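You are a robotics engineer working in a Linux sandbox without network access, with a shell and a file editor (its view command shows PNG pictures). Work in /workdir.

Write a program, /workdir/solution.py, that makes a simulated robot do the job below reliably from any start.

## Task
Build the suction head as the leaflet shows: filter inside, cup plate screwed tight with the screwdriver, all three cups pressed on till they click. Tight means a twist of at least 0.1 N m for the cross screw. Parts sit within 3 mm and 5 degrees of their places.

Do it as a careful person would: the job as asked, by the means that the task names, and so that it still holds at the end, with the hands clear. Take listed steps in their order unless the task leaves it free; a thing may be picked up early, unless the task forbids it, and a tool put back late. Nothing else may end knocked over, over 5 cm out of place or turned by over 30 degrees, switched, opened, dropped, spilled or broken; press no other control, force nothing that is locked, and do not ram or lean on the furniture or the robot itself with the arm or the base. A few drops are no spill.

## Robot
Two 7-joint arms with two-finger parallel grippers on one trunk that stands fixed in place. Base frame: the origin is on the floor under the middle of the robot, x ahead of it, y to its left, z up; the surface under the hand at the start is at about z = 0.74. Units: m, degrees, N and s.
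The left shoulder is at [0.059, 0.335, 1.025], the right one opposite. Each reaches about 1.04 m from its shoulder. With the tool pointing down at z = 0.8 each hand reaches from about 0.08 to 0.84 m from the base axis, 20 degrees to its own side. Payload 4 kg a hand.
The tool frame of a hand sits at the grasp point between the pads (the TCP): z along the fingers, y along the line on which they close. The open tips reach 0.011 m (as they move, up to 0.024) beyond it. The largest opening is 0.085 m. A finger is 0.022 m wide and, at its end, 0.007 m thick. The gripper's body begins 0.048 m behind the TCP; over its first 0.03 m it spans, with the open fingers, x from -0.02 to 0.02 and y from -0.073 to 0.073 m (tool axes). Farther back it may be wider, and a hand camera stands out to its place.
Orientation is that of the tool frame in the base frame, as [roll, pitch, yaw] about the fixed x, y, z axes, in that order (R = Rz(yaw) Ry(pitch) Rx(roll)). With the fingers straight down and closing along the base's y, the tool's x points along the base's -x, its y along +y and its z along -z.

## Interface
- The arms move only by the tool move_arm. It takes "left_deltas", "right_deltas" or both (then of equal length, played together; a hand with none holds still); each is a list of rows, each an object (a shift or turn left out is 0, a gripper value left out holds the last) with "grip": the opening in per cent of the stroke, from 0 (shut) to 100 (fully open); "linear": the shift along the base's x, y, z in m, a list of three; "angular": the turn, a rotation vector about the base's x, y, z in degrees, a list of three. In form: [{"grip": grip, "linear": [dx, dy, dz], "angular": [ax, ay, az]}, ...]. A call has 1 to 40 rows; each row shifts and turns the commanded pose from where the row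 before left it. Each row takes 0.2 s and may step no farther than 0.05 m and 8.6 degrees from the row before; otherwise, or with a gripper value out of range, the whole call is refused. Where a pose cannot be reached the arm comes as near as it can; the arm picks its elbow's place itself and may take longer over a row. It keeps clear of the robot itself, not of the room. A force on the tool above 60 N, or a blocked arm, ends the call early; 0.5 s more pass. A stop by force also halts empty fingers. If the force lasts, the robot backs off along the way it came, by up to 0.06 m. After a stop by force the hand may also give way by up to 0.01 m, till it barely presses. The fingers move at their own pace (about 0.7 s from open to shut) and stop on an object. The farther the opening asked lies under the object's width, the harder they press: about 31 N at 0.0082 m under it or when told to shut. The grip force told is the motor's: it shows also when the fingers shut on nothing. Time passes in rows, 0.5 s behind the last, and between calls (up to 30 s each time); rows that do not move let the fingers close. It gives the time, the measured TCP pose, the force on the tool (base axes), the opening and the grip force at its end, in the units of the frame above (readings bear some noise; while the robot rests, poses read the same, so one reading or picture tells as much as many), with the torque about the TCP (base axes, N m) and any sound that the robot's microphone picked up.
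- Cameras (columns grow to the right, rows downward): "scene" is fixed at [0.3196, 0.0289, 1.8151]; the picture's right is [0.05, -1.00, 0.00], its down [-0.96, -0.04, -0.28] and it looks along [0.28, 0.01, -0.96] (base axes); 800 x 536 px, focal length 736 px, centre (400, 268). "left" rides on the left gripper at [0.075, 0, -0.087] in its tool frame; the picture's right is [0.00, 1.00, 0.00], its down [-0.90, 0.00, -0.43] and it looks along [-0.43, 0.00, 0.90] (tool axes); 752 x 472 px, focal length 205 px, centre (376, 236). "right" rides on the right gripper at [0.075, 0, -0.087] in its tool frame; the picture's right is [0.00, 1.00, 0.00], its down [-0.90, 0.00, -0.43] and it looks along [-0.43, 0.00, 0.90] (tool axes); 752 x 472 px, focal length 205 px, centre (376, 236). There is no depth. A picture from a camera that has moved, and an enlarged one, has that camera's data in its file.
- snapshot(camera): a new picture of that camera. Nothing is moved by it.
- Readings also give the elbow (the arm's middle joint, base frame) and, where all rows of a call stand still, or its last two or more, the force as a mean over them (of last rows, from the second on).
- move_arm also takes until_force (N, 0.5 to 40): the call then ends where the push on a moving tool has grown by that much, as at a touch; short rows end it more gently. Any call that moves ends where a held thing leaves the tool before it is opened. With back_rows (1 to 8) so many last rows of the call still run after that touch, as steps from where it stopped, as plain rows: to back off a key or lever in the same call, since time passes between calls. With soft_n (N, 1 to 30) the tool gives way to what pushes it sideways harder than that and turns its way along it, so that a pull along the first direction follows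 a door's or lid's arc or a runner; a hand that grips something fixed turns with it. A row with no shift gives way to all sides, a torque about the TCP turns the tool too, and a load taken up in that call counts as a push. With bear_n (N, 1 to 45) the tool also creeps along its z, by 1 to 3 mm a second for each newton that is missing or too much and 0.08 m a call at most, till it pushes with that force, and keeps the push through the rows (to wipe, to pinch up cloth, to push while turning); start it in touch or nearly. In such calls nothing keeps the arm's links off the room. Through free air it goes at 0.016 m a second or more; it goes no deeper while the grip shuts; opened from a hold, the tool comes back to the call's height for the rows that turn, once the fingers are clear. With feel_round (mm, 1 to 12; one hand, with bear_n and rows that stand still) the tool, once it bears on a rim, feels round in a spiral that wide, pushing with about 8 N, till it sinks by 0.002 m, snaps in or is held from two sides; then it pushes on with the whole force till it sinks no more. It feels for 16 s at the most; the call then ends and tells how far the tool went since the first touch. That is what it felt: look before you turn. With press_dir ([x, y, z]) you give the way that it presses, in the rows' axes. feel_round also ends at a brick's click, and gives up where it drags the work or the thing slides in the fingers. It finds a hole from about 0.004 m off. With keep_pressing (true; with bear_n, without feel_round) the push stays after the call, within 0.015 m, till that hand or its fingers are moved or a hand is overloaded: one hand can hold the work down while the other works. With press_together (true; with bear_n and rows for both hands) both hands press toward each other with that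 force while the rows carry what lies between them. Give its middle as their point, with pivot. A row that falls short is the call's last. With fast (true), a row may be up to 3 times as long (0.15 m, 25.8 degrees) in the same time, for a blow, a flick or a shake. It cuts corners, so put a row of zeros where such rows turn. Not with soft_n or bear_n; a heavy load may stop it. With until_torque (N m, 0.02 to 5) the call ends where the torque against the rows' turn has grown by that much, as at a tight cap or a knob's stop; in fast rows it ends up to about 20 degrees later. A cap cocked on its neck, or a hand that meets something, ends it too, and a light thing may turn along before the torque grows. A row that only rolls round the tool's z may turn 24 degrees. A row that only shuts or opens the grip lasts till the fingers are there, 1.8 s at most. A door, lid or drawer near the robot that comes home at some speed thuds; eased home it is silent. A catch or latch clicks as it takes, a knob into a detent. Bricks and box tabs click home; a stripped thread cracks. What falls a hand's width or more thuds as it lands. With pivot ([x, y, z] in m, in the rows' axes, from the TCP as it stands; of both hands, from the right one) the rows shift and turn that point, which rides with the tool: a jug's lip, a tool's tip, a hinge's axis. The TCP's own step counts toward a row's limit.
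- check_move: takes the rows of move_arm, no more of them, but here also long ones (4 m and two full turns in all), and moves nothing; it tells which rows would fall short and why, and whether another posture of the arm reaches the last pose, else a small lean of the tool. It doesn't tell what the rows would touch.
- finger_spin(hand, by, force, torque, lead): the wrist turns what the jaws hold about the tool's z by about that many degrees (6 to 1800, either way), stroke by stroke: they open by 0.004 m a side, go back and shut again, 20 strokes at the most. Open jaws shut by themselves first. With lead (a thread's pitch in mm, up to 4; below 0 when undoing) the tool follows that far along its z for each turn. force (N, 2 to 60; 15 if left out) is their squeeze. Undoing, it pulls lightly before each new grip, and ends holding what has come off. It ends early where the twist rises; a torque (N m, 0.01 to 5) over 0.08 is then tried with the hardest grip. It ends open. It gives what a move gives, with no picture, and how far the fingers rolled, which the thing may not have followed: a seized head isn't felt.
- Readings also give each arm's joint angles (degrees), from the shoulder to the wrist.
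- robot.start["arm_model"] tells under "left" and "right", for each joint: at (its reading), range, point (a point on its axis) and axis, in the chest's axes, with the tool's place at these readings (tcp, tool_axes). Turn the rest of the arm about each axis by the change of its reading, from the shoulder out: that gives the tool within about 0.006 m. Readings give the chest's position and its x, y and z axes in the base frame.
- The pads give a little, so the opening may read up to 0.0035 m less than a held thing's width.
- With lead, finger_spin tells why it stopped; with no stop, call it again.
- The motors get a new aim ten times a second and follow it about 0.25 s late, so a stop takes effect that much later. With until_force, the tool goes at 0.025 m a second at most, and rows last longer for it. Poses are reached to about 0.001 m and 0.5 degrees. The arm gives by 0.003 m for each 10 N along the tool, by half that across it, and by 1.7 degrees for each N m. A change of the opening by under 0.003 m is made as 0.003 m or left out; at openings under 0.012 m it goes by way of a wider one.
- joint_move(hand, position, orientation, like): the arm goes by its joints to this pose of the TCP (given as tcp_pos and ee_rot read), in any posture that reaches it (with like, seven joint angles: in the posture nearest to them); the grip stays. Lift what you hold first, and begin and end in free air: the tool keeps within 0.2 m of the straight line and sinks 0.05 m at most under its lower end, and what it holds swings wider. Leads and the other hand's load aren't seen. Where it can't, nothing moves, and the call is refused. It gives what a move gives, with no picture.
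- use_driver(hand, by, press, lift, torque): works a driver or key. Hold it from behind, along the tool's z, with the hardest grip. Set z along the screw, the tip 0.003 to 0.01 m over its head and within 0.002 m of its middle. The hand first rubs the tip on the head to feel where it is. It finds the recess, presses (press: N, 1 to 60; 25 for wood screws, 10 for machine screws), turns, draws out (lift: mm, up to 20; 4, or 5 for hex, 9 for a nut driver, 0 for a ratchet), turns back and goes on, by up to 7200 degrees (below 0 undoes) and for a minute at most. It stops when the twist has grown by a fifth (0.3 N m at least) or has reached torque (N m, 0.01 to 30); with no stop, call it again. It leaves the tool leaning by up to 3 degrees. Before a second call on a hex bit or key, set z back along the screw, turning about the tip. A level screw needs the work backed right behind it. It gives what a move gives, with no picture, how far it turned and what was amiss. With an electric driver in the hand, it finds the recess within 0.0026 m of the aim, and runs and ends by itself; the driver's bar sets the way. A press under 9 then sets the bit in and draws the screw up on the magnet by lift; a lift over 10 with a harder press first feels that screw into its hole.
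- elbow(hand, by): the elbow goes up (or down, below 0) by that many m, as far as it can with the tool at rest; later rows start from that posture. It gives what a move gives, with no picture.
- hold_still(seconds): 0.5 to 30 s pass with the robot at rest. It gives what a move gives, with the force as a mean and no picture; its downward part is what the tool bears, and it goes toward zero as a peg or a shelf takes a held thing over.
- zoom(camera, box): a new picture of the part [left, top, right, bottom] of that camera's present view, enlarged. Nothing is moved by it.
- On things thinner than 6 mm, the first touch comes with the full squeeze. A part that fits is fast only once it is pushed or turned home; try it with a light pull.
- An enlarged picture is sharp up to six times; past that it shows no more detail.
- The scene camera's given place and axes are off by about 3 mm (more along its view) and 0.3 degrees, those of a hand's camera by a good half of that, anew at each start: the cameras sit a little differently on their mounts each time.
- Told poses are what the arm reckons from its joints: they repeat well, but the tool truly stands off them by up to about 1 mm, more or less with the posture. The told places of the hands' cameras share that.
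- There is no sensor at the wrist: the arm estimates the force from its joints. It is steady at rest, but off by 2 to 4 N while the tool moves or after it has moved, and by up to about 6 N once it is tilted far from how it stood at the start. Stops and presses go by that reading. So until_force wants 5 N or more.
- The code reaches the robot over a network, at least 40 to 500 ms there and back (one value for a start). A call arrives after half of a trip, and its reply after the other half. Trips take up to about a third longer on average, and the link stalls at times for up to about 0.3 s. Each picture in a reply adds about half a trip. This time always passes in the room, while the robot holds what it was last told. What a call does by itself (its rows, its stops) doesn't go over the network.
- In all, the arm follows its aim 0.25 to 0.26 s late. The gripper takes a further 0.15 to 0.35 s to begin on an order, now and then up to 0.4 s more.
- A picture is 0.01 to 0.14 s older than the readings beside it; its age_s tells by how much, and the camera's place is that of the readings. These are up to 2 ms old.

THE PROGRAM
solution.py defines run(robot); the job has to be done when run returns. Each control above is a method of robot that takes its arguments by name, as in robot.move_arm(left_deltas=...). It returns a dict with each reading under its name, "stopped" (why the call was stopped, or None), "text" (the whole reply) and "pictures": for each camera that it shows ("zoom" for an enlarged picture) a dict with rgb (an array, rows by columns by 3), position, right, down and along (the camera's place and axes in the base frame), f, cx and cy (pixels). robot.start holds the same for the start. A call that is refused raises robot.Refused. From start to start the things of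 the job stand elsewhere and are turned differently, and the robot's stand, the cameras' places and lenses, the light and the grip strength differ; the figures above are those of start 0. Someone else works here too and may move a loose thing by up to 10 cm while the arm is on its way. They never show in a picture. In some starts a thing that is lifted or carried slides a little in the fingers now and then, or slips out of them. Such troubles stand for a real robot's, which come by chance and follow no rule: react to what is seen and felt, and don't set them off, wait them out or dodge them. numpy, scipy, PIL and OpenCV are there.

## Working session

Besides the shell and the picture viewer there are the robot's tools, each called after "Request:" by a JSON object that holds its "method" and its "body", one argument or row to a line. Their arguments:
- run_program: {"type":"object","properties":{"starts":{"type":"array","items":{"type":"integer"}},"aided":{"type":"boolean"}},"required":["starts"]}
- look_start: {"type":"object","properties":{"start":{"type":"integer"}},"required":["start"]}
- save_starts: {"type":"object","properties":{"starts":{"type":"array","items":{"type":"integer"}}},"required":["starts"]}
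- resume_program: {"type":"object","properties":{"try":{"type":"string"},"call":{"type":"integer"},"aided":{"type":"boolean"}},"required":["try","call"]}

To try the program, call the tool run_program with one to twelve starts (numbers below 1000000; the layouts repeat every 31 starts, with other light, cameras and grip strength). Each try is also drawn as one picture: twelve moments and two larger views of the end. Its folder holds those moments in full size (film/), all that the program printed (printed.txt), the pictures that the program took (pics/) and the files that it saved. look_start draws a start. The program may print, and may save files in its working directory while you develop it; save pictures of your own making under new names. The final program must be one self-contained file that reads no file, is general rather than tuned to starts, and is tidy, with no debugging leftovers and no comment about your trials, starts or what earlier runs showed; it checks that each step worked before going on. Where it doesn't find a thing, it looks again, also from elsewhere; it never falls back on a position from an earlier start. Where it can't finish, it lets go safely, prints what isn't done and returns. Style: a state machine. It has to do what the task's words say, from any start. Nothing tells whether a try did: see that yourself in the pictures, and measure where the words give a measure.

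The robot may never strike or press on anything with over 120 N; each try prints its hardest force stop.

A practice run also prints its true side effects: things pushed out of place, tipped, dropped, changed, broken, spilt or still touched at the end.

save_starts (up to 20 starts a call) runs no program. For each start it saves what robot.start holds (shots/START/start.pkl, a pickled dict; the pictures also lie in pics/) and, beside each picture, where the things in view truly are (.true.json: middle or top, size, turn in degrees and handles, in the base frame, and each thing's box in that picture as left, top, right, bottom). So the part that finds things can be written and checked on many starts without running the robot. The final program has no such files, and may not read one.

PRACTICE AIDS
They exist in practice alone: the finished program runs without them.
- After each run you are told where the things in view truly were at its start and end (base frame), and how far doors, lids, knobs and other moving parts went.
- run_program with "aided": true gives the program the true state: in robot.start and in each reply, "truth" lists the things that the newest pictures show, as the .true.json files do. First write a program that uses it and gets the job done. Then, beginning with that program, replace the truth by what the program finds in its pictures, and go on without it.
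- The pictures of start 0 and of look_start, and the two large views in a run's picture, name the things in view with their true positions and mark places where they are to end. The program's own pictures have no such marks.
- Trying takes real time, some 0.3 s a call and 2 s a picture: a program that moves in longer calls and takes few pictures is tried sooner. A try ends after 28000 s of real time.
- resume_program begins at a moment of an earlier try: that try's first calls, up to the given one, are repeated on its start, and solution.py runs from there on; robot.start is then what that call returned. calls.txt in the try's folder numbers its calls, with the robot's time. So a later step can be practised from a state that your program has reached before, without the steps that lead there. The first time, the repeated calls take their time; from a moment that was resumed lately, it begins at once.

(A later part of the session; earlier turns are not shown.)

```bash
cd /workdir && cat src/50_planner.py src/60_hands.py
```

```text
# --------------------------------------------------------------------- planning

ROOM_COST = {0.012: 0, 0.006: 1, 0.003: 3, 0.001: 7, 0.0: np.inf}
SPINS = [turn(Z, a) for a in range(0, 360, 15)]


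@dataclass
class Grasp:
    """A way to take a thing: the tool's pose and the opening with which the fingers come."""
    pose: np.ndarray
    opening: float
    cost: float
    arm: Arm = None


def plain_grasps(thing):
    """Grasps across the axis of a standing or lying thing."""
    kind, standing = thing.kind, abs(thing.axis[2]) > 0.8
    yaws = range(0, 360, 15) if standing else bearing(thing.axis) + np.array([0, 180])
    pitches = range(-30, 31, 10) if standing or kind is DRIVER else range(-50, 51, 10)
    floor = np.vstack(thing.solids)[:, 2].min()
    for yaw, pitch in itertools.product(yaws, pitches):
        T = pose(thing.along(kind.grip_at), tool_axes(yaw) @ turn(Y, pitch))
        T = backed(T, fingertip(kind.width) - kind.grip_depth)
        T = raised(T, max(0, floor + 0.003 - apply(T, pad(kind.width))[:, 2].min()))
        for play, cost in ((0.016, 0), (0.008, 2)):
            yield Grasp(T, kind.width + play, cost + abs(pitch) / (6 if standing or kind is DRIVER else 25))


def pinch(point, floor, yaw, pitch, inset):
    """The tool pose with the fingertips just over the floor and the point this far inside the pads.

    The inset is counted from the pads' edge on the tool's -x side, or from the other edge if below 0.
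    """
    R = tool_axes(yaw) @ turn(Y, pitch)
    outline = pad(SCREW.width) @ R.T
    low = outline[:, 2].min()
    a, b, level = outline[:-1], outline[1:], low + 0.0045
    cut = (a[:, 2] < level) != (b[:, 2] < level)
    edges = a[cut] + (b - a)[cut] * ((level - a[cut, 2]) / (b - a)[cut, 2])[:, None]
    spot = edges[1 if inset > 0 else 0] + inset * unit(edges[0] - edges[1])
    return pose([*(point - spot)[:2], floor + 0.001 - low], R)


def head_grasps(screw):
    """Grasps on a lying screw's head that leave its shank free."""
    head, floor = screw.along(SCREW.grip_at), screw.middle[2] - SCREW.lying_height
    for pitch, (play, cost) in itertools.product(range(0, 51, 10), ((0.007, 0), (0.004, 2))):
        yield Grasp(pinch(head, floor, bearing(-screw.axis), -pitch, 0.0035), SCREW.width + play, cost + pitch / 10)


def any_screw_grasps(screw):
    """Grasps that are only good for moving a screw: across it, aslant, or end to end."""
    floor, head = screw.middle[2] - SCREW.lying_height, screw.along(SCREW.grip_at)
    ways = [(0, head, 0.011, 0.008, 0), (0, head, 0.011, 0.0035, 1), (0, head, 0.011, -0.0035, 1),
            (25, screw.along(0.012), 0.015, 0.009, 3), (-25, screw.along(0.012), 0.015, 0.009, 3),
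            (90, screw.middle, 0.019, 0.008, 2), (90, screw.middle, 0.019, 0.0045, 3), (90, screw.middle, 0.019, -0.0045, 3)]
    for (slant, point, span, inset, cost), back, pitch in itertools.product(ways, (0, 180), range(-50, 51, 10)):
        T = pinch(point, floor, bearing(screw.axis) + slant + back, pitch, inset)
        for play, more in ((0.007, 0), (0.004, 2)):
            yield Grasp(T, span + play, cost + more + abs(pitch) / 20)


def awkwardness(arm, T, opening, relief):
    """How tight a tool pose is for reach and room; infinite if it cannot be taken."""
    strain = arm.strain(T)
    if np.isinf(strain):
        return strain
    local = hand_points(round(opening, 3))
    sag = 0.06 * (fingertip(opening) - local[:, 2:])
    return strain + ROOM_COST[relief.room(apply(T, local) - sag * Z)]


def best_goal(arm, hold, opening, goals, relief, limit=np.inf):
    """Of the goals (a pose of the load and its cost), the best one: its whole cost, and the load's pose."""
    best, release = (limit, None), inverse(hold)
    for goal, cost in goals:
        if cost < best[0]:
            cost += awkwardness(arm, goal @ release, opening, relief)
            best = (cost, goal) if cost < best[0] else best
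    return best


def best_grasp(arms, thing, grasps, goals, relief, tried, limit=np.inf):
    """The grasp that takes the thing to one of the goals with the least cost under the limit, or None."""
    rated = []
    for grasp, arm in itertools.product(grasps, arms):
        cost = grasp.cost + awkwardness(arm, grasp.pose, grasp.opening, relief)
        if cost < limit:
            cost += 3 * sum(near(grasp.pose, T, 0.012, 20) for T in tried) + difference(arm.pose, grasp.pose)[1] / 180
            rated.append(Grasp(grasp.pose, grasp.opening, cost, arm))
    best = None
    for grasp in sorted(rated, key=lambda g: g.cost)[:80]:
        if grasp.cost < limit:
            hold = inverse(grasp.pose) @ thing.pose
            cost, goal = best_goal(grasp.arm, hold, grasp.opening, goals, relief, limit - grasp.cost)
            if goal is not None:
                limit = grasp.cost + cost
                best = Grasp(grasp.pose, grasp.opening, limit, grasp.arm)
    return best


def spare_places(kind, relief, side):
    """Goals just over bare table that both hands reach; a screw is best left pointing at the arm on this side."""
    grid = [np.array([x, y, TABLE]) for x in np.arange(0.34, 0.53, 0.03) for y in np.arange(-0.2, 0.33, 0.04)]
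    around = np.vstack([ring(r + kind.radius, 0) for r in (-kind.radius, 0, 0.02, 0.04, 0.06)])
    free = [p for p in grid if relief.height(p + around, 0.012).max() < TABLE + 0.001]
    goals = []
    for point in sorted(free, key=lambda p: apart(p, (0.44, 0.06)))[:2]:
        for a in range(0, 360, 15):
            if kind in (AIR_FILTER, SUCTION_CUP, CUP_PLATE):
                goals.append((kind.standing(point, TABLE + 0.003, a), 0))
            if kind is not CUP_PLATE:
                cost = abs(wrap(a + 35 * side)) / 40 if kind is SCREW else 12
                goals.append((kind.lying(point, a, TABLE + 0.003), cost))
    return sorted(goals, key=lambda goal: goal[1])

# ----------------------------------------------------------- finding and handling

HOVER = 0.05
TILES = [np.array([x, y, TABLE]) for y in (-0.26, 0.04, 0.34) for x in (0.4, 0.62, 0.84)]


def probing(pitch, rings):
    """Level offsets from the middle outward, on a grid of triangles."""
    grid = [pitch * (i * X + j * heading(60)) for i, j in itertools.product(range(-rings, rings + 1), repeat=2)]
    return sorted((p for p in grid if np.linalg.norm(p) < pitch * (rings + 0.01)), key=np.linalg.norm)


class Worker:
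    """The skills that the job's steps are made of: to find, take, carry, set in and put down."""

    def __init__(self, robot):
        readings = dict(robot.start)
        self.left, self.right = self.arms = [Arm(robot, name, readings) for name in ("left", "right")]
        self.scene = Camera(robot, "scene")
        self.bench, self.last_taken, self.tried = None, None, []

    def other(self, arm):
        return self.right if arm is self.left else self.left

    # Getting about

    def travel(self, arm, goal, alone=True):
        """Takes a hand to a pose by the lowest way that clears the bench."""
        if near(arm.pose, goal, 0.003, 2):
            return
        if alone and not near(self.other(arm).pose, self.other(arm).parking, 0.01, 5):
            self.travel(self.other(arm), self.other(arm).parking, alone=False)
        relief, points = self.bench.relief(), arm.points()
        aside = pose([0.45, 0.15 * arm.side, 0.9], tool_axes(120 * arm.side))
        for by_way_of, height in itertools.product(([], [aside]), np.arange(0.03, 0.2, 0.02)):
            way = [arm.within_reach(raised(T, max(0, TABLE + height - apply(T, points)[:, 2].min())))
                   for T in (arm.pose, *by_way_of, goal)]
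            cruise = arm.path(way, 0.012, 4)[len(arm.path(way[:1], 0.012, 4)) - 1:]
            if all(relief.room(apply(raised(T, -0.012), points)) == 0.012 for T in cruise) and arm.can_follow(way + [goal]):
                return arm.go(*way, goal, step=0.03 if arm.load else 0.045)
        raise Setback(f"the {arm.name} hand has no clear way")

    def park(self):
        for arm in self.arms:
            self.travel(arm, arm.parking, alone=False)

    # Finding

    def scan(self, look, in_the_way):
        """Notes the loose things that one camera shows; look(point, radius) takes its pictures."""
        bench = self.bench
        for kind, guesses in bench.coloured_spots(look(), in_the_way):
            known = [t for t in bench.all(kind) if any(apart(t.middle, point) < 0.008 for point, _ in guesses)]
            middle = np.mean([point for point, _ in guesses], axis=0)
            thing = known[0] if known else bench.recognise(kind, look(middle, kind.radius + 0.03), guesses, 0.007)
            if thing:
                bench.note(thing)
        if bench.unseen(SCREW):
            marks = [mark for tile in TILES for mark in bench.small_marks(look(tile, 0.17), in_the_way)]
            examined = [screw.middle for screw in bench.all(SCREW)]
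            for _, point in sorted(marks, key=lambda mark: -mark[0])[:10]:
                if bench.unseen(SCREW) and all(apart(point, p) > 0.01 for p in examined):
                    examined.append(point)
                    screw = bench.recognise(SCREW, look(point, 0.03), [(point, None)], 0.003)
                    if screw:
                        bench.note(screw)

    def survey(self):
        """Finds the loose things with the scene camera and, while some are missing, with the hands' cameras."""
        self.park()
        self.scan(self.scene.look, [])
        for (x, y, yaw), arm in itertools.product(((0.0, 0.1, 170), (-0.15, 0.2, 30)), self.arms):
            if any(self.bench.unseen(kind) for kind in KINDS):
                lookout = pose(origin(self.bench.housing) + [x, y * arm.side, 0.14], tool_axes(yaw * arm.side))
                self.travel(arm, arm.within_reach(lookout))
                self.scan(arm.look, moved(arm.pose, [box(*b.T) for b in hand_boxes(arm.opening)[:7]]))

    def find(self, kind):
        self.survey()
        if not self.bench.all(kind):
            raise Setback(f"no {kind.name} is to be seen")
        return self.bench.all(kind)

    def look_again(self, arm, thing):
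        """A close look at a thing under the hand; returns it as it now lies."""
        kind = thing.kind
        hint = bearing(thing.pose[:3, 0] if kind is CUP_PLATE else thing.axis)
        self.bench.forget(thing)
        seen = self.bench.recognise(kind, arm.look(thing.middle, kind.radius + 0.012), [(thing.middle, hint)], 0.004)
        if not seen:
            raise Setback(f"the {kind.name} is not where it was")
        self.bench.note(seen)
        return seen

    # Taking

    def plan(self, thing, goals, arms, for_good=True, limit=np.inf, more=()):
        """The best grasp that brings a thing to one of the goals: for good, or just to another place."""
        grasps = plain_grasps if thing.kind is not SCREW else head_grasps if for_good else any_screw_grasps
        return best_grasp(arms, thing, grasps(thing), goals, self.bench.relief(thing, more), self.tried, limit)

    def take(self, thing, plan):
        """Takes a thing by the grasp that plan(thing) gives; returns the arm, or None if there is no grasp."""
        for looks in range(4):
            grasp = plan(thing)
            if not grasp:
                return None
            arm, hover = grasp.arm, grasp.arm.within_reach(raised(grasp.pose, HOVER))
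            if looks and near(arm.pose, hover, 0.015, 20):
                break
            try:
                if abs(arm.opening - grasp.opening) > 0.002:
                    arm.grip(grasp.opening)
                self.travel(arm, hover)
            except Setback:
                self.tried.append(grasp.pose)
                raise
            thing = self.look_again(arm, thing)
        else:
            raise Setback(f"the {thing.kind.name} looks different from each side")
        self.tried.append(grasp.pose)
        self.close_on(thing, grasp)
        self.last_taken = thing
        arm.lift(0.02, step=0.008)
        return arm

    def close_on(self, thing, grasp):
        arm, kind = grasp.arm, thing.kind
        if abs(arm.opening - grasp.opening) > 0.002:
            arm.grip(grasp.opening)
        arm.go_exactly(raised(grasp.pose, HOVER - 0.005))
        self.bench.forget(thing)
        if arm.lower(HOVER - 0.005, 10, 0.004) and origin(arm.pose)[2] > origin(grasp.pose)[2] + 0.003:
            raise Setback(f"the fingers met something on their way to the {kind.name}")
        rise = 0.0
        if kind is SCREW and arm.lower(0.004, 5, 0.001):
            rise = origin(arm.pose)[2] + 0.001 - origin(grasp.pose)[2]
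            arm.lift(0.001)
        arm.go_exactly(raised(grasp.pose, rise))
        hold = inverse(raised(arm.pose, -rise)) @ thing.pose
        arm.grip(0)
        least, most = (0.003, 0.021) if kind is SCREW else (0.55 * kind.width, kind.width + 0.003)
        if not least < arm.opening < most:
            arm.grip(grasp.opening)
            raise Setback(f"the fingers did not close on the {kind.name}")
        arm.load = Thing(kind, shifted(hold, -apply(hold, kind.grip_at * Z)[1] * Y))

    def check_load(self, arm):
        """Measures how the load sits in the fingers; returns the picture."""
        kind = arm.load.kind
        view = arm.look(arm.held.along(0.3 * kind.length), kind.radius + 0.02)
        pivot = pose(arm.load.along(kind.grip_at))
        squeeze = np.diag([1, min(1, arm.opening / kind.width) if kind is SUCTION_CUP else 1, 1, 1])
        looks = [(name.replace("rough", "grey"), moved(squeeze @ inverse(pivot) @ arm.load.pose, solids))
                 for name, solids in kind.looks]
        shift = (0.002, 0.0007, 0.0002 if kind is SCREW else 0.0015)
        T, quality = fit([view], looks, arm.pose @ pivot, shift, (1, 3, 2), arm.pose[:3, :3], rounds=5)
        arm.load = Thing(kind, inverse(arm.pose) @ T @ inverse(pivot) @ arm.load.pose, quality)
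        if quality < 0.3:
            raise Setback(f"the {kind.name} sits askew in the fingers")
        return view

    # Giving up the load

    def choose_goal(self, arm, goals):
        _, goal = best_goal(arm, arm.load.pose, arm.opening + 0.006, goals, self.bench.relief())
        if goal is None:
            raise Setback(f"the {arm.load.kind.name} cannot be brought to its place as it is held")
        return goal

    def bring(self, arm, goal, height, marks=None):
        """Carries the load to this height over the goal; returns the goal as the marks round it show it there."""
        self.travel(arm, raised(goal @ inverse(arm.load.pose), height))
        view = self.check_load(arm)
        if not marks:
            return goal
        seen, quality = fit([view], marks, goal, (0.002, 0.002, 0), hidden=arm.held.solids, rounds=5)
        return Thing(arm.load.kind, seen, quality).pose if quality > 0.35 else goal

    def set_in(self, arm, goal, depth, slack, offsets):
        """Lowers the load into a seat of this depth till it is within the slack of the goal, trying each offset."""
        for offset in offsets:
            seat = shifted(goal, offset) @ inverse(arm.load.pose)
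            arm.go_exactly(raised(seat, depth + 0.003))
            arm.lower(depth + 0.006)
            if origin(arm.pose)[2] < origin(seat)[2] + slack:
                return
            arm.lift(origin(seat)[2] + depth + 0.003 - origin(arm.pose)[2], step=0.004)
        raise Setback(f"the {arm.load.kind.name} does not go in")

    def release(self, arm, play=0.008):
        """Opens the fingers a little and lifts them off; returns the load as it was left."""
        left = arm.held
        arm.let_go(max(arm.opening, left.kind.width) + play)
        arm.lift(HOVER, step=0.01)
        return left

    def put_down(self, arm, goals):
        goal = self.choose_goal(arm, goals)
        self.travel(arm, raised(goal @ inverse(arm.load.pose), 0.02))
        arm.lower(0.033)
        self.release(arm)

    def move_aside(self, thing, side):
        """Moves a thing to a spare place, where either hand can take it well; returns whether it could."""
        places = spare_places(thing.kind, self.bench.relief(), side)
        arm = self.take(thing, lambda seen: self.plan(seen, places, self.arms, for_good=False))
        if arm:
            self.put_down(arm, places)
        return bool(arm)

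    def fetch(self, kind, goals, arms=None):
        """Takes a thing so that it can go to one of the goals, moving awkward ones or their neighbours first."""
        arms = arms or self.arms
        side = min(arms, key=lambda arm: apart(arm.shoulder, origin(goals[0][0]))).side
        for limit in (9, 14, 19, np.inf):
            things = self.find(kind)
            plans = [(grasp.cost, i) for i, thing in enumerate(things) if (grasp := self.plan(thing, goals, arms, limit=limit))]
            if plans:
                arm = self.take(things[min(plans)[1]], lambda seen: self.plan(seen, goals, arms, limit=limit + 3))
                if arm:
                    return arm
                continue
            neighbours = [t for t in self.bench.loose if t.kind not in (kind, DRIVER)
                          and any(apart(t.middle, thing.middle) < t.kind.radius + 0.06 for thing in things)]
            any(self.move_aside(thing, side) for thing in things + neighbours)
        for thing in self.bench.all(kind):
            self.bench.forget(thing)
        raise Setback(f"there is no way to take the {kind.name}")

    def hand_over(self, giver, hold, width):
        """The other hand takes the screwdriver, to hold it in this way where it is so wide."""
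        taker = self.other(giver)
        taker.grip(width + 0.025)
        self.travel(taker, backed(giver.held.pose @ inverse(hold), 0.08), alone=False)
        view = taker.look(giver.held.middle, 0.1)
        to_middle = pose(0.11 * Z)
        looks = [(name, moved(inverse(to_middle), solids)) for name, solids in DRIVER_HELD]
        hidden = moved(giver.pose, [box(*b.T) for b in hand_boxes(giver.opening)[:6]])
        seen, quality = fit([view], looks, giver.held.pose @ to_middle, (0.0015, 0.0015, 0.001), (1, 1, 0),
                            giver.held.pose[:3, :3], hidden, rounds=5)
        if quality < 0.3:
            raise Setback("the screwdriver does not show where it should be held")
        grasp = seen @ inverse(to_middle) @ inverse(hold)
        taker.go_exactly(backed(grasp, 0.06))
        taker.move(grasp, step=0.004, until_force=8)
        if not near(taker.pose, grasp, 0.004, 3):
            taker.go(backed(taker.pose, 0.08))
            raise Setback("the fingers met the screwdriver too early")
        taker.grip(0)
        if abs(taker.opening - width) > 0.004:
            taker.grip(width + 0.025)
            taker.go(backed(taker.pose, 0.08))
            raise Setback("the fingers did not close on the screwdriver")
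        taker.load = Thing(DRIVER, hold)
        giver.let_go(giver.opening + 0.025)
        giver.go(backed(giver.pose, 0.09), step=0.02)
```

```bash
cd /workdir && cat src/70_job.py dev/debug.py
```

```text
# ---------------------------------------------------------------------- the job

HANDOVER = pose([0.42, -0.06, 0.805], axes([0, 1, 1], Z))
HANDLE_HOLD = inverse(pose(0.155 * Z, axes(-Z, Y)))


class Job(Worker):
    """The state machine. Each state returns the next one; a Setback leads through recover."""
    PATIENCE = 8

    def __init__(self, robot):
        super().__init__(robot)
        self.tight, self.driver_home, self.blade_hold = [], None, None

    def run(self):
        state, setbacks = self.get_ready, Counter()
        while state:
            try:
                state = state()
            except Setback as setback:
                print(f"{state.__name__}: {setback}")
                setbacks[state] += 1
                self.recover()
                if setbacks[state] > self.PATIENCE:
                    break

    def recover(self):
        for arm in self.arms:
            if not near(arm.pose, arm.parking, 0.01, 5):
                arm.lift(0.025)
            if arm.load and not (arm is self.left and arm.load.kind is DRIVER):
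                self.put_down(arm, spare_places(arm.load.kind, self.bench.relief(), arm.side))

    def get_ready(self):
        for arm in self.arms:
            arm.unwind()
            arm.calibrate()
            arm.go(raised(arm.pose, 0.09), arm.parking)
        return self.find_fixtures

    def find_fixtures(self):
        self.scene.balance(self.scene.look(np.array([0.5, 0.05, TABLE]), 0.15))
        view = self.scene.look()
        housing, leaflet = find_housing(view), find_leaflet(view)
        if housing is None or leaflet is None:
            raise Setback("the housing or the leaflet is not to be seen")
        looks = [("red", SEAL), ("dark", TAPPED_HOLES)]
        housing, _ = fit([self.scene.look(origin(housing), 0.06)], looks, housing, (0.002, 0.002, 0))
        self.bench = Bench(housing, leaflet)
        places = []
        for yaw in (60, 240):
            self.travel(self.left, pose(origin(housing) + 0.07 * Z, tool_axes(yaw)))
            T, quality = fit([self.left.look(origin(housing), 0.06)], looks, housing, (0.006, 0.006, 0), (0, 0, 2), rounds=5)
            if quality < 0.4:
                raise Setback("the housing is not where it seemed to be")
            places.append(T)
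        error = np.mean([origin(T) for T in places], axis=0) - origin(housing)
        yaw = np.mean([bearing(T[:3, 0]) for T in places])
        self.scene.error = self.scene.error + error
        self.bench = Bench(pose(origin(housing) + error, turn(Z, yaw)), shifted(leaflet, error))
        return self.insert_filter

    def insert_filter(self):
        goals = [(self.bench.housing @ pose(-0.024 * Z, R), 0) for R in SPINS]
        arm = self.fetch(AIR_FILTER, goals)
        goal = self.bring(arm, self.choose_goal(arm, goals), 0.045, [("red", moved(pose(0.024 * Z), SEAL))])
        self.set_in(arm, goal, 0.024, 0.004, probing(0.0015, 2))
        self.release(arm)
        self.bench.mounted.append(Thing(AIR_FILTER, goal))
        return self.clear_round_housing

    def clear_round_housing(self):
        """Moves away the screws and cups that the growing head would overhang."""
        self.survey()
        bench = self.bench
        head = moved(bench.housing, CUP_PLATE.solids + [s + p + 0.013 * Z for p in NIPPLES for s in CUP])
        for thing in bench.all(SCREW) + bench.all(SUCTION_CUP):
            places = spare_places(thing.kind, bench.relief(), 1)
            if apart(thing.middle, origin(bench.housing)) < 0.16:
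                now, later = (self.plan(thing, places, self.arms, False, more=more) for more in ((), head))
                if now and (not later or later.cost > now.cost + 2.5) and self.move_aside(thing, 1):
                    return self.clear_round_housing
        return self.seat_plate

    def seat_plate(self):
        goal = self.bench.housing
        arm = self.fetch(CUP_PLATE, [(goal, 0)])
        self.bring(arm, goal, 0.035)
        self.set_in(arm, goal, 0.014, 0.0025, probing(0.0012, 2))
        self.release(arm)
        self.bench.mounted.append(Thing(CUP_PLATE, goal))
        return self.stand_screw

    def free_places(self, kind, places):
        plate = self.bench.built_in(CUP_PLATE)[0]
        return [place for place in apply(plate.pose, places)
                if all(apart(place, thing.middle) > 0.02 for thing in self.bench.built_in(kind))]

    def stand_screw(self):
        holes = self.free_places(SCREW, SCREW_HOLES)
        if not holes:
            return self.take_driver
        goals = [(pose(hole + 0.002 * Z, R), 0) for hole in holes for R in SPINS]
        arm = self.fetch(SCREW, goals)
        if abs(arm.opening - SCREW.width) > 0.002:
            raise Setback("the screw is not held by its head")
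        goal = self.bring(arm, self.choose_goal(arm, goals), 0.016, [("dark", [ring(0.0034, PLATE_TOP - 0.0025)])])
        self.set_in(arm, goal, PLATE_TOP - 0.002, 0.003, probing(0.0012, 2))
        self.release(arm, 0.005)
        self.bench.mounted.append(Thing(SCREW, raised(goal, -0.002)))
        return self.stand_screw

    def take_driver(self):
        giver = self.fetch(DRIVER, [(HANDOVER, 0)], [self.right])
        if self.driver_home is None:
            self.driver_home = self.last_taken.pose
        self.blade_hold = giver.load.pose
        self.travel(giver, HANDOVER @ inverse(giver.load.pose))
        self.hand_over(giver, HANDLE_HOLD, 0.031)
        return self.tighten

    def tighten(self):
        screws = [screw for screw in self.bench.built_in(SCREW) if screw not in self.tight]
        if not screws:
            return self.return_driver
        arm, head = self.left, screws[0].along(SCREW.length)
        toward = np.cross(Z, unit((arm.shoulder - head) * [1, 1, 0]))
        for lean in range(9):
            T = pose(head, tool_axes(90, lean * toward)) @ pose(-origin(arm.load.pose))
            if arm.posture(raised(T, 0.02))[0] < 0.722:
                break
        self.travel(arm, raised(T, 0.02))
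        view = arm.look(head, 0.05)
        pivot = pose(0.165 * Z)
        seen, quality = fit([view], [(name, moved(inverse(pivot), solids)) for name, solids in DRIVER_HELD[1:]],
                            arm.held.pose @ pivot, (0.0003, 0.0003, 0.0007), (1, 1, 0), arm.pose[:3, :3], rounds=5)
        arm.load = Thing(DRIVER, inverse(arm.pose) @ seen @ inverse(pivot), quality)
        plate = self.bench.built_in(CUP_PLATE)[0].pose
        seen, quality = fit([view], [("brass", BRASS)], plate, (0.002, 0.002, 0), (0, 0, 1), hidden=arm.held.solids, rounds=5)
        head = apply(seen, min(SCREW_HOLES, key=lambda hole: apart(apply(plate, hole), head)) + SCREW.length * Z)
        T = pose(head + 0.005 * Z, T[:3, :3]) @ pose(-origin(arm.load.pose))
        print("drive", lean, arm.load.quality, origin(arm.load.pose), quality, head)
        for _ in range(6):
            arm.go_exactly(T)
            reply = arm.call("use_driver", hand=arm.name, by=3600, press=10, lift=4, torque=0.25)
            print("tip", origin(arm.held.pose) - head)
            if reply["stopped"]:
                break
            T = pose([*head[:2], origin(arm.held.pose)[2] + 0.002], swing(arm.pose[:3, 2], T[:3, 2]) @ arm.pose[:3, :3]) @ pose(-origin(arm.load.pose))
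        arm.lift(0.02)
        if "twist has grown" not in reply["text"]:
            raise Setback("the screw did not get tight")
        self.tight.append(screws[0])
        return self.tighten

    def return_driver(self):
        if self.left.load:
            self.travel(self.left, HANDOVER @ inverse(self.left.load.pose))
            self.hand_over(self.left, self.blade_hold, DRIVER.width)
        self.put_down(self.right, [(raised(self.driver_home, 0.003), 0)])
        return self.press_cup

    def press_cup(self):
        nipples = self.free_places(SUCTION_CUP, NIPPLES)
        if not nipples:
            self.park()
            return None
        goals = [(pose(nipple + 0.013 * Z, R), 0) for nipple in nipples for R in SPINS]
        arm = self.fetch(SUCTION_CUP, goals)
        nipple = moved(pose(-NIPPLES[0] - 0.013 * Z), BRASS[1:2]) + lathe((-0.005, 0.0078), (0.0005, 0.0078))
        goal = self.bring(arm, self.choose_goal(arm, goals), 0.032, [("brass", nipple)])
        self.set_in(arm, goal, 0.01, 0.012, [np.zeros(3)])
        heard = arm.play([{}] * 10, bear_n=25, press_dir=[0, 0, -1])["text"]
        print("snap" in heard, origin(arm.held.pose) - origin(goal))
        self.release(arm, 0.012)
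        self.bench.mounted.append(Thing(SUCTION_CUP, goal))
        return self.press_cup


def run(robot):
    Job(robot).run()

# ---- development aids (not part of the final program)
import os, time, pickle, traceback
np.set_printoptions(precision=4, suppress=True, linewidth=200)
DBG = dict(n=0, truth=[], calls=0, t=0)
os.makedirs('dbg', exist_ok=True)
NAMES = {'air filter': AIR_FILTER, 'cup plate': CUP_PLATE, 'cross screw': SCREW, 'suction cup': SUCTION_CUP, 'cross screwdriver': DRIVER}
import builtins
LOG = open('log.txt', 'w'); MOVES = open('moves.txt', 'w')
def say(*a): builtins.print('[%d %.0fs]' % (DBG['calls'], DBG['t']), *a, file=LOG, flush=True)
def print(*a): say('!!', *a)
class Spy:
    def __init__(s, robot): s._r = robot; s.start = robot.start; s.Refused = robot.Refused
    def __getattr__(s, name):
        f = getattr(s._r, name)
        def g(**kw):
            DBG['calls'] += 1
            r = f(**kw)
            if 'truth' in r and r.get('pictures'): DBG['truth'] = r['truth']
            if 't' in r: DBG['t'] = r['t']
            if 'left_tcp_pos' in r:
                for h in ('left', 'right'):
                    if h + '_deltas' in kw or kw.get('hand') == h:
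                        builtins.print(DBG['calls'], name, h, len(kw.get(h + '_deltas', [])), {k: v for k, v in kw.items() if 'deltas' not in k}, [x for x in kw.get(h + '_deltas', [])[:1] if 'grip' in x], r[h + '_tcp_pos'], r[h + '_ee_rot'], 'F', r[h + '_wrist_force'], 'w', r[h + '_opening'], r[h + '_gripper_force'], r[h + '_joint angles'], (r['stopped'] or '')[:70], file=MOVES, flush=True)
            if name == 'check_move' and 'every row is in reach' not in r['text']: say('   check_move:', r['text'][:160].replace('\n', ' '))
            heard = [l for l in r['text'].split('\n') if 'heard' in l]
            if heard: say('   ', heard)
            if r.get('stopped') and 'as much as was asked' not in r['stopped']: say('   stop:', r['stopped'][:150])
            if name == 'use_driver': say('   ', [l for l in r['text'].split('\n') if not l.startswith(('left', 'right', 'chest', 't:'))])
            return r
        return g
def overlay(view, items, tag):
    DBG['n'] += 1
    im = np.clip(view.rgb * 160, 0, 255).astype(np.uint8)[..., ::-1].copy()
    for solids in items:
        try: p, n = view.outline(solids, count=70)
        except Exception: continue
        for u in view.project(p): cv2.circle(im, (int(u[0] * 8), int(u[1] * 8)), 7, (0, 0, 255), -1, cv2.LINE_AA, 3)
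    cv2.putText(im, '%d %s' % (DBG['calls'], tag), (5, 25), 0, 0.8, (0, 255, 255), 2)
    cv2.imwrite('dbg/%03d_%s.jpg' % (DBG['n'], tag.split()[0]), im)
    if KEEP_VIEWS:
        v = View.__new__(View); v.__dict__.update(view.__dict__); v.shades = {}; v.rgb = view.rgb.astype(np.float16)
        pickle.dump(dict(view=v.__dict__, items=items, truth=DBG['truth'], tag=tag, extra=DBG.pop('extra', None)), open('dbg/%03d_%s.pkl' % (DBG['n'], tag.split()[0]), 'wb'))
KEEP_VIEWS = True
def versus(thing):
    tr = [u for u in DBG['truth'] if NAMES.get(u['name']) is thing.kind]
    m = thing.middle if thing.kind is not CUP_PLATE else apply(thing.pose, [-0.0145, 0, 0.015])
    s = '%s q%.2f at %s tilt %.0f' % (thing.kind.name, thing.quality, m.round(4), angle(thing.axis, Z))
    if thing.kind is CUP_PLATE: s += ' yaw %.1f' % wrap(bearing(thing.pose[:3, 0]) - 90)
    if not tr: return s
    u = min(tr, key=lambda u: np.linalg.norm(np.array(u['centre']) - m))
    return s + ' | off %s tilt %s yaw %s' % (((m - u['centre']) * 1000).round(1), u['tilt'], u['yaw'])
_rec = Bench.recognise
def recognise(self, kind, view, guesses, doubt):
    keep = dict(Bench.LEAST_QUALITY); Bench.LEAST_QUALITY[kind] = -1
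    t = _rec(self, kind, view, guesses, doubt); Bench.LEAST_QUALITY.update(keep)
    who = 'scene' if view.position[2] > 1.3 else 'hand'
    say('  see(%s)' % who, versus(t)); DBG['extra'] = guesses
    overlay(view, [moved(t.pose, s) for _, s in kind.looks], '%s_%s q%.2f' % (who, kind.name, t.quality))
    return t if t.quality > keep[kind] else None
Bench.recognise = recognise
_look = Camera.look
def look(self, *a, **k):
    DBG['view'] = _look(self, *a, **k); return DBG['view']
Camera.look = look
def wrap_method(cls, name, before=None, after=None):
    f = getattr(cls, name, None)
    if f is None: return
    def g(self, *a, **k):
        if before: before(self, *a, **k)
        r = None
        try:
            r = f(self, *a, **k); return r
        finally:
            if after:
                try: after(self, r, *a, **k)
                except Exception: say(traceback.format_exc())
    g.__name__ = name; setattr(cls, name, g)
def describe(T):
    yaw, lean = yaw_and_lean(T[:3, :3]); return '%s yaw %.0f lean %.0f@%.0f' % (origin(T).round(4), yaw, np.linalg.norm(lean), bearing(-T[:3, 2]))
def before_load(s, arm, *a, **k): DBG['hold'] = arm.load.pose
def after_load(s, r, arm, *a, **k):
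    if not arm.load: return
    h = arm.held; d = arm.load.along(h.kind.grip_at) - apply(DBG['hold'], h.kind.grip_at * Z)
    h.quality = arm.load.quality; say('  load', versus(h), 'moved', (d * 1000).round(1), rotation_vector(arm.load.pose[:3, :3] @ DBG['hold'][:3, :3].T).round(1), 'open', arm.opening)
    DBG['extra'] = (arm.pose, DBG['hold'], arm.opening)
    overlay(DBG['view'], [moved(h.pose, s) for _, s in h.kind.looks], 'load_%s q%.2f' % (h.kind.name, h.quality))
wrap_method(Worker, 'check_load', before_load, after_load)
wrap_method(Worker, 'close_on', lambda s, t, g: say(' grasp', t.kind.name, g.arm.name, describe(g.pose), 'open %.3f cost %.1f' % (g.opening, g.cost)),
            lambda s, r, t, g: say('  closed', g.arm.opening, 'off', ((origin(g.arm.pose) - origin(g.pose)) * 1000).round(1), 'q', g.arm.read('joint angles')))
wrap_method(Worker, 'set_in', lambda s, arm, goal, *a, **k: (say(' set_in', describe(goal @ inverse(arm.load.pose)), 'q', arm.read('joint angles')), DBG.update(goal=goal)), lambda s, *a, **k: DBG.pop('goal', None))
wrap_method(Arm, 'lower', None, lambda arm, r, *a, **k: 'goal' in DBG and arm.load and say('   poke', r, ((origin(arm.held.pose) - origin(DBG['goal'])) * 1000).round(1), arm.read('wrist_force')))
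wrap_method(Worker, 'put_down', None, lambda s, r, arm, g: say(' put down', describe(arm.pose)))
wrap_method(Arm, 'calibrate', None, lambda s, r: say('calibrated', s.name, s.camera.error * 1000, s.read('joint angles')))
wrap_method(Job, 'find_fixtures', None, lambda s, r: s.bench and say('housing', origin(s.bench.housing), bearing(s.bench.housing[:3, 0]), s.scene.error))
_fit = fit
def fit(views, looks, T, *a, **k):
    r = _fit(views, looks, T, *a, **k)
    who = __import__('sys')._getframe(1).f_code.co_name
    if who not in ('refit', 'check_load', 'calibrate'):
        say('  fit in', who, 'q%.2f' % r[1], 'moved', ((origin(r[0]) - origin(T)) * 1000).round(1), rotation_vector(r[0][:3, :3] @ T[:3, :3].T).round(1), 'to', origin(r[0]).round(4))
        DBG['extra'] = (T, a, k); overlay(views[0], [moved(r[0], s) for _, s in looks], '%s q%.2f' % (who, r[1]))
    return r
def run(robot):
    t0 = time.process_time()
    try: Job(Spy(robot)).run()
    except Exception: say('!! CRASH', traceback.format_exc()[-1500:]); builtins.print('CRASH')
    say('cpu', round(time.process_time() - t0))
```

```bash
cd /workdir && cat src/10_geometry.py src/15_models.py src/20_vision.py
```

```text
"""Builds the suction head: filter, cup plate, two screws and three cups.

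The job is a state machine (class Job). Each state finds what it needs in new
pictures, acts, checks the outcome and names the next state. Poses are 4 x 4
matrices in the base frame; lengths are in m, angles in degrees.
"""
import functools
import itertools
from collections import Counter
from dataclasses import dataclass, field

import cv2
import numpy as np
from scipy.ndimage import map_coordinates
from scipy.spatial.transform import Rotation

X, Y, Z = np.eye(3)
TABLE = 0.74


class Setback(Exception):
    """A step did not work; its state may be tried again."""


# --------------------------------------------------------------------- geometry

def unit(v):
    v = np.asarray(v, float)
    return v / np.linalg.norm(v, axis=-1, keepdims=True)


def turn(axis, degrees):
    return cv2.Rodrigues(unit(axis) * np.radians(degrees))[0]


def rotation_vector(R):
    return Rotation.from_matrix(R).as_rotvec(degrees=True)


def heading(degrees):
    return turn(Z, degrees) @ X


def bearing(v):
    return float(np.degrees(np.arctan2(v[1], v[0])))


def wrap(degrees):
    return (degrees + 180.0) % 360.0 - 180.0


def angle(a, b):
    return float(np.degrees(np.arccos(np.clip(unit(a) @ unit(b), -1, 1))))


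def swing(a, b):
    """The least rotation that takes direction a to direction b."""
    axis = np.cross(a, b)
    return turn(axis, angle(a, b)) if np.linalg.norm(axis) > 1e-9 else np.eye(3)


def axes(z, x):
    """The rotation with this z axis and its x axis nearest to x."""
    z = unit(z)
    y = unit(np.cross(z, x))
    return np.column_stack([np.cross(y, z), y, z])


def pose(position=(0, 0, 0), rotation=np.eye(3)):
    T = np.eye(4)
    T[:3, :3], T[:3, 3] = rotation, position
    return T


def origin(T):
    return T[:3, 3]


def inverse(T):
    return pose(-T[:3, :3].T @ origin(T), T[:3, :3].T)


def apply(T, points):
    return np.asarray(points, float) @ T[:3, :3].T + origin(T)


def shifted(T, by):
    return pose(by) @ T


def raised(T, by):
    return shifted(T, by * Z)


def backed(T, by):
    """The tool pose T drawn back along its fingers."""
    return T @ pose(-by * Z)


def apart(a, b):
    """The level distance between two points."""
    return float(np.hypot(*(np.asarray(a)[:2] - np.asarray(b)[:2])))


def difference(A, B):
    """The distance and the angle between two poses."""
    cosine = (np.sum(A[:3, :3] * B[:3, :3]) - 1) / 2
    return float(np.linalg.norm(origin(A) - origin(B))), float(np.degrees(np.arccos(np.clip(cosine, -1, 1))))


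def near(A, B, distance, degrees):
    return all(np.less(difference(A, B), (distance, degrees)))


def tool_axes(yaw, lean=(0, 0, 0)):
    """Fingers down, turned by yaw about the vertical, then leaned by a rotation vector."""
    return cv2.Rodrigues(np.radians(lean))[0] @ turn(Z, yaw) @ np.diag([-1.0, 1, -1])


def yaw_and_lean(R):
    lean = swing(-Z, R[:, 2])
    return bearing(-lean.T @ R[:, 0]), rotation_vector(lean)


def ring(radius, z, centre=(0, 0), n=32, phase=0.0):
    a = np.radians(phase + np.arange(n) * 360 / n)
    return np.column_stack([centre[0] + radius * np.cos(a), centre[1] + radius * np.sin(a), np.full(n, z)])


def lathe(*profile, centre=(0, 0)):
    """A turned body as convex solids, from (z, radius) pairs."""
    rings = [ring(r, z, centre) for z, r in profile]
    return [np.vstack(pair) for pair in zip(rings, rings[1:])]


def box(xs, ys, zs):
    return np.array(list(itertools.product(xs, ys, zs)), float)


def moved(T, solids):
    return [apply(T, s) for s in solids]


# ------------------------------------------------------------- the parts' shapes
# A turned part has its origin at the end that goes into the assembly; its z runs to the other end.

HOUSING_TOP = 0.075
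SCREW_HOLES = np.array([[0, 0.035, 0], [0, -0.035, 0]])
NIPPLES = np.array([0.058 * heading(a) for a in (60, -60, 180)])
PLATE_TOP, NIPPLE_TOP, BOSS_TOP = 0.008, 0.023, 0.030
RACK_TOP = 0.012

FILTER = lathe((0, 0.016), (0.038, 0.016))
CUP = lathe((0, 0.0094), (0.012, 0.0094), (0.0162, 0.0162), (0.0178, 0.0162), (0.0213, 0.0128),
            (0.0253, 0.0173), (0.0269, 0.0173), (0.0294, 0.0144), (0.035, 0.0197), (0.036, 0.0197))
SHANK = lathe((0, 0.0022), (0.001, 0.003), (0.014, 0.003))
HEAD = lathe((0.014, 0.0055), (0.017, 0.0055), (0.0183, 0.004))
BIT = lathe((0, 0.001), (0.005, 0.0028), (0.013, 0.0028))
BLADE = lathe((0.013, 0.003), (0.103, 0.003))
HANDLE = lathe((0.103, 0.0107), (0.107, 0.0128), (0.122, 0.0122), (0.138, 0.0151), (0.154, 0.0164),
               (0.188, 0.0164), (0.197, 0.0153), (0.202, 0.007))
TRIANGLE = [np.vstack([ring(0.0208, z, c) for c in NIPPLES for z in (0, PLATE_TOP)])]
BOSS = lathe((PLATE_TOP, 0.021), (BOSS_TOP, 0.021))
BRASS = [s for c in NIPPLES for s in [np.vstack([ring(0.0084, z, c, 6) for z in (PLATE_TOP, 0.0135)])]
         + lathe((0.0135, 0.0047), (NIPPLE_TOP, 0.0047), centre=c)]
PLATE_HOLES = [ring(0.0037, PLATE_TOP, c) for c in SCREW_HOLES]
PIN_HOLE = [ring(0.0034, PLATE_TOP, (0.035, 0))]

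# The fixtures, from the middle of the housing's top.
SEAL = [ring(0.0235, 0.0005)]
TAPPED_HOLES = [ring(0.0032, 0, c) for c in SCREW_HOLES]
BASE_PLATE = [box((-0.0655, 0.0655), (-0.0655, 0.0655), (-HOUSING_TOP, 0.008 - HOUSING_TOP))]
HOUSING = lathe((-HOUSING_TOP, 0.048), (0, 0.048)) + [box((0.04, 0.072), (-0.008, 0.008), (-0.05, -0.028))] \
    + [s for x, y in itertools.product((-0.053, 0.053), repeat=2)
       for s in lathe((-HOUSING_TOP, 0.007), (0.015 - HOUSING_TOP, 0.007), centre=(x, y))]
RACK = [box((0.024, 0.094), (-0.327, -0.127), (-HOUSING_TOP, RACK_TOP - HOUSING_TOP)),
        box((-0.022, 0.024), (-0.287, -0.167), (-HOUSING_TOP, RACK_TOP - HOUSING_TOP))]
PEGS = [s for y in (-0.155, -0.227, -0.3) for s in lathe((-0.07, 0.005), (-0.05, 0.005), centre=(0.064, y))]

# The leaflet is a tent; it is known by the blue cups in its drawings (across, up the page).
LEAFLET = [box((-d, d), (-0.21, 0.21), (0, 0.265 * (1.08 - d / 0.0965))) for d in np.linspace(0.0965, 0.008, 12)]
LEAFLET_PRINT = np.array([(-0.0965 + 0.342 * up, across, 0.94 * up) for across, up in [
    (-0.161, 0.105), (-0.126, 0.034), (-0.09, 0.105), (-0.011, 0.115), (0.037, 0.091),
    (0.042, 0.132), (0.111, 0.143), (0.124, 0.099), (0.158, 0.082), (0.161, 0.111)]])


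@dataclass(eq=False)
class Kind:
    """A kind of loose thing: its looks, how it is gripped, and how it lies on its side."""
    name: str
    count: int
    looks: list
    length: float
    width: float
    grip_at: float
    grip_depth: float
    slope: float = 0.0
    lying_height: float = 0.0
    more_solids: list = field(default_factory=list)

    @property
    def solids(self):
        return [s for _, solids in self.looks for s in solids] + self.more_solids

    @property
    def radius(self):
        return float(np.linalg.norm(np.vstack(self.solids) - self.length / 2 * Z, axis=1).max())

    def lying(self, point, direction, floor):
        tilted = axes(turn(Z, direction) @ turn(Y, -self.slope) @ X, Z)
        return pose([*point[:2], floor + self.lying_height], tilted) @ pose(-self.length / 2 * Z)

    def standing(self, point, floor, yaw=0.0):
        return pose([*point[:2], floor], turn(Z, yaw))


AIR_FILTER = Kind("filter", 1, [("orange", FILTER)], length=0.038,
                  width=0.032, grip_at=0.033, grip_depth=0.006, lying_height=0.016)
CUP_PLATE = Kind("plate", 1, [("brass", BRASS), ("dark", PLATE_HOLES + PIN_HOLE)], length=BOSS_TOP,
                 width=0.042, grip_at=0.021, grip_depth=0.009, more_solids=TRIANGLE + BOSS)
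SCREW = Kind("screw", 2, [("rough", SHANK + HEAD)], length=0.018,
             width=0.011, grip_at=0.0157, grip_depth=0.0, slope=12, lying_height=0.0043)
SUCTION_CUP = Kind("cup", 3, [("blue", CUP)], length=0.036,
                   width=0.039, grip_at=0.031, grip_depth=0.014, slope=16, lying_height=0.0168)
DRIVER = Kind("screwdriver", 1, [("dark", HANDLE), ("dark", BIT)], length=0.202,
              width=0.006, grip_at=0.085, grip_depth=0.007, slope=3.3, lying_height=0.0148, more_solids=BLADE)
DRIVER_HELD = [("grey", HANDLE), ("grey", BLADE), ("dark", BIT)]
KINDS = (AIR_FILTER, CUP_PLATE, SCREW, SUCTION_CUP, DRIVER)


@dataclass(eq=False)
class Thing:
    kind: Kind
    pose: np.ndarray
    quality: float = 1.0

    def along(self, length):
        return apply(self.pose, length * Z)

    @property
    def middle(self):
        return self.along(self.kind.length / 2)

    @property
    def axis(self):
        return self.pose[:3, 2]

    @property
    def upright(self):
        return self.axis[2] > 0.8

    @property
    def solids(self):
        return moved(self.pose, self.kind.solids)

# ----------------------------------------------------------------------- vision

SHADES = {"grey": (1 / 3, 1 / 3, 1 / 3), "dark": (-1 / 3, -1 / 3, -1 / 3), "blue": (-1.5, 0, 1.5),
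          "orange": (2, -1.5, -0.5), "red": (3, -3, 0), "green": (-2.5, 5, -2.5), "brass": (1, 1, -2)}


def smooth(image, sigma):
    return cv2.GaussianBlur(image.astype(np.float32), (0, 0), sigma)


class View:
    """A picture with its camera. Its colours are scaled so that the table is near 1."""

    def __init__(self, picture, white, error=0.0, hidden=()):
        self.rgb = picture["rgb"].astype(np.float32) / np.float32(white)
        self.position = np.asarray(picture["position"], float) + error
        self.axes = np.array([picture[k] for k in ("right", "down", "along")], float)
        self.f, self.centre = picture["f"], np.array([picture["cx"], picture["cy"]]) - 0.5
        self.size = np.array(self.rgb.shape[1::-1])
        self.hidden = list(hidden)
        self.shades = {}

    def shade(self, name):
        """The picture with its colours mixed so that one kind of surface stands out."""
        if name not in self.shades:
            self.shades[name] = self.roughness() if name == "rough" else self.rgb @ np.float32(SHADES[name])
        return self.shades[name]

    def tint(self, name):
        """Like shade, but the same in light and shadow."""
        return smooth(self.shade(name), 0.8) / (smooth(self.rgb.max(axis=2), 0.8) + 0.06)

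    def roughness(self):
        """Fine detail on colourless surfaces: a screw has it, the table and shadows have not."""
        grey = self.shade("grey")
        detail = smooth(np.abs(smooth(grey, 0.8) - smooth(grey, 2.2)), 1.4) / (smooth(grey, 15) + 0.05)
        detail = np.maximum(detail - 1.2 * np.median(detail), 0)
        coloured = (np.abs(self.tint("blue")) > 0.5) | (self.tint("green") > 0.6)
        return detail / (detail + 0.008) * (smooth(coloured, 3.5) < 0.06)

    def project(self, points):
        d = (np.asarray(points) - self.position) @ self.axes.T
        return self.centre + self.f * d[..., :2] / np.maximum(d[..., 2:], 0.005)

    def at_height(self, pixel, z):
        ray = np.append((np.asarray(pixel) - self.centre) / self.f, 1) @ self.axes
        return self.position + ray * (z - self.position[2]) / ray[2]

    def scale(self, point):
        """Pixels per metre at a point."""
        return self.f / max(0.005, (point - self.position) @ self.axes[2])

    def shows(self, points, margin=3):
        uv = self.project(points)
        return np.all((uv > margin) & (uv < self.size - 1 - margin), axis=-1)

    def sample(self, name, points):
        uv = self.project(points)
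        return map_coordinates(self.shade(name), [uv[..., 1], uv[..., 0]], order=1, mode="nearest")

    def cover(self, solids):
        """The pixels that these solids cover."""
        mask = np.zeros(self.size[::-1], np.uint8)
        for solid in solids:
            corners = np.clip(self.project(solid), -2e4, 2e4).round().astype(np.int32)
            cv2.fillConvexPoly(mask, cv2.convexHull(corners), 1)
        return mask > 0

    def spots(self, mask, z, least, most):
        """The middles of the mask's blobs whose inner radius lies within bounds, at height z."""
        depth = cv2.distanceTransform(mask.astype(np.uint8), cv2.DIST_L2, 5)
        peaks = np.argwhere((depth > 0) & (depth == cv2.dilate(depth, np.ones((5, 5)))))
        found, taken = [], []
        for v, u in sorted(peaks, key=lambda p: -depth[p[0], p[1]])[:1500]:
            point = self.at_height((u, v), z)
            radius = depth[v, u] / self.scale(point)
            if radius >= least and all(apart(point, p) > 1.6 * r for p, r in taken):
                taken.append((point, radius))
                if radius <= most:
                    found.append(point)
        return found

    def hull(self, solid):
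        """A convex solid's corners on its outline, their pixels, and its edges' outward normals."""
        uv = self.project(solid)
        order = cv2.convexHull(uv.astype(np.float32), returnPoints=False)[:, 0]
        edges = np.roll(uv[order], -1, axis=0) - uv[order]
        keep = np.linalg.norm(edges, axis=1) > 1e-6
        return solid[order][keep], uv[order][keep], unit(edges[keep]) @ [[0, -1], [1, 0]]

    def outline(self, solids, hidden=(), count=160):
        """Points on the visible outline of a union of convex solids, and its normals in the picture."""
        hulls = [self.hull(s) for s in [*solids, *hidden, *self.hidden]]
        points, normals = [], []
        spans = [np.linalg.norm(np.roll(uv, -1, axis=0) - uv, axis=1) for _, uv, _ in hulls[:len(solids)]]
        spacing = sum(s.sum() for s in spans) / (3 * count)
        for i, span in enumerate(spans):
            corners, _, outward = hulls[i]
            ends = np.cumsum(span)
            way = np.arange(spacing / 2, ends[-1], spacing)
            k = np.searchsorted(ends, way)
            back = ((ends[k] - way) / span[k])[:, None]
            p = back * corners[k] + (1 - back) * np.roll(corners, -1, axis=0)[k]
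            uv, free = self.project(p) + 0.1 * outward[k], self.shows(p)
            for j, (_, pixels, sides) in enumerate(hulls):
                if j != i and len(pixels) > 2:
                    free &= (uv @ sides.T - np.sum(pixels * sides, axis=1)).max(axis=1) > 0
            points.append(p[free])
            normals.append(outward[k][free])
        points, normals = np.vstack(points), np.vstack(normals)
        every = max(1, len(points) // count)
        return points[::every], normals[::every]


class Camera:
    """One of the robot's cameras. Its place and error are told in the frame of what carries it."""

    def __init__(self, robot, name, carrier=np.eye(4)):
        self.robot, self.name = robot, name
        picture = robot.snapshot(camera=name)["pictures"][name]
        directions = np.transpose([picture[k] for k in ("right", "down", "along")])
        self.place = inverse(carrier) @ pose(picture["position"], directions)
        self.f, self.centre = picture["f"], np.array([picture["cx"], picture["cy"]])
        self.size = np.array(picture["rgb"].shape[1::-1])
        self.white, self.error = np.ones(3), np.zeros(3)

    def look(self, point=None, radius=None, carrier=np.eye(4), hidden=()):
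        """A new picture: the whole view, or enlarged so that it shows this radius round the point."""
        error = carrier[:3, :3] @ self.error
        if point is None:
            picture = self.robot.snapshot(camera=self.name)["pictures"][self.name]
        else:
            seen = apply(inverse(carrier @ self.place), point - error)
            scale = self.f / max(seen[2], 0.02)
            half = self.size * np.clip(radius * scale / self.size[1], 1 / 12, 1 / 2.02)
            middle = np.clip(self.centre + scale * seen[:2], half, self.size - half)
            corners = np.r_[middle - half, middle + half].tolist()
            picture = self.robot.zoom(camera=self.name, box=corners)["pictures"]["zoom"]
        return View(picture, self.white, error, hidden)

    def balance(self, view):
        """Takes the commonest colour of a picture, the table's, as white."""
        self.white = self.white * np.median(view.rgb.reshape(-1, 3), axis=0)


class Edges:
    """Tells how well an outline, moved in many ways, lies on the edges of one picture."""

    def __init__(self, view, name, points, normals, doubt):
        self.view, self.points, self.normals, self.signed = view, points, normals, name != "grey"
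        scale = view.scale(points.mean(axis=0))
        blur = max(1.1, 0.4 * doubt * scale, 0.0007 * scale if name == "rough" else 0)
        uv = view.project(points)
        border = 3 * (doubt * scale + blur) + 4
        self.corner = np.maximum(uv.min(axis=0) - border, 0).astype(int)
        right, bottom = (uv.max(axis=0) + border).astype(int)
        part = smooth(view.shade(name)[self.corner[1]:bottom, self.corner[0]:right], blur)
        self.slopes = np.dstack(np.gradient(part)[::-1]).astype(np.float32) * np.float32(2.5 * np.hypot(blur, 1.3))

    def strength(self, points):
        uv = (self.view.project(points) - self.corner).astype(np.float32)
        slope = cv2.remap(self.slopes, uv[..., 0], uv[..., 1], cv2.INTER_CUBIC)
        across = -np.sum(slope * self.normals, axis=-1)
        along = slope[..., 0] * self.normals[:, 1] - slope[..., 1] * self.normals[:, 0]
        edge = np.maximum((across if self.signed else np.abs(across)) - 0.7 * np.abs(along), 0)
        return edge / (edge + 0.25)


def fit(views, looks, T, shift, twist=(0, 0, 0), frame=np.eye(3), hidden=(), rounds=4, tries=160):
    """Moves a model from pose T till its outlines lie on the edges of the pictures.

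    looks is a list of (shade name, solids). shift and twist tell how far the pose may be off
    along and about the axes of frame. Returns the pose and its quality, from 0 to 1.
    """
    random = np.random.default_rng(0)
    leeway = np.r_[shift, np.radians(twist)]
    size = max(np.linalg.norm(s, axis=1).max() for _, solids in looks for s in solids)
    mean, spread, quality = np.zeros(6), np.diag((leeway > 0) * 1.0), 0.0

    def placed(x):
        change = np.atleast_2d(x) * leeway
        return Rotation.from_rotvec(change[:, 3:] @ frame.T).as_matrix() @ T[:3, :3], origin(T) + change[:, :3] @ frame.T

    doubt = max(max(shift), 0.5 * size * leeway[3:].max())
    for _ in range(rounds):
        now = pose(*[a[0] for a in placed(mean)][::-1])
        edges = []
        for view, (name, solids) in itertools.product(views, looks):
            points, normals = view.outline(moved(now, solids), hidden)
            if len(points) >= 12:
                edges.append((Edges(view, name, points, normals, doubt), apply(inverse(now), points)))
        if not edges:
            return T, 0.0
        for _ in range(4):
            x = mean + random.standard_normal((tries, 6)) @ spread
            x[0] = mean
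            R, p = placed(x)
            marks = np.mean([e.strength(local @ R.transpose(0, 2, 1) + p[:, None]).mean(axis=1) for e, local in edges], 0)
            best = x[np.argsort(-marks * (1 - 0.006 * np.sum(x ** 2, axis=1)))[:tries // 8]]
            values, vectors = np.linalg.eigh(np.cov(best.T) + np.outer(best.mean(0) - mean, best.mean(0) - mean) / 2)
            mean, spread, quality = best.mean(axis=0), (vectors * np.sqrt(np.maximum(values, 0))).T, marks.max()
        doubt /= 3
        spread = 1.3 * spread + np.diag(leeway > 0) * 0.3 * doubt / max(max(shift), 1e-4)
    return pose(*[a[0] for a in placed(mean)][::-1]), float(quality)
```

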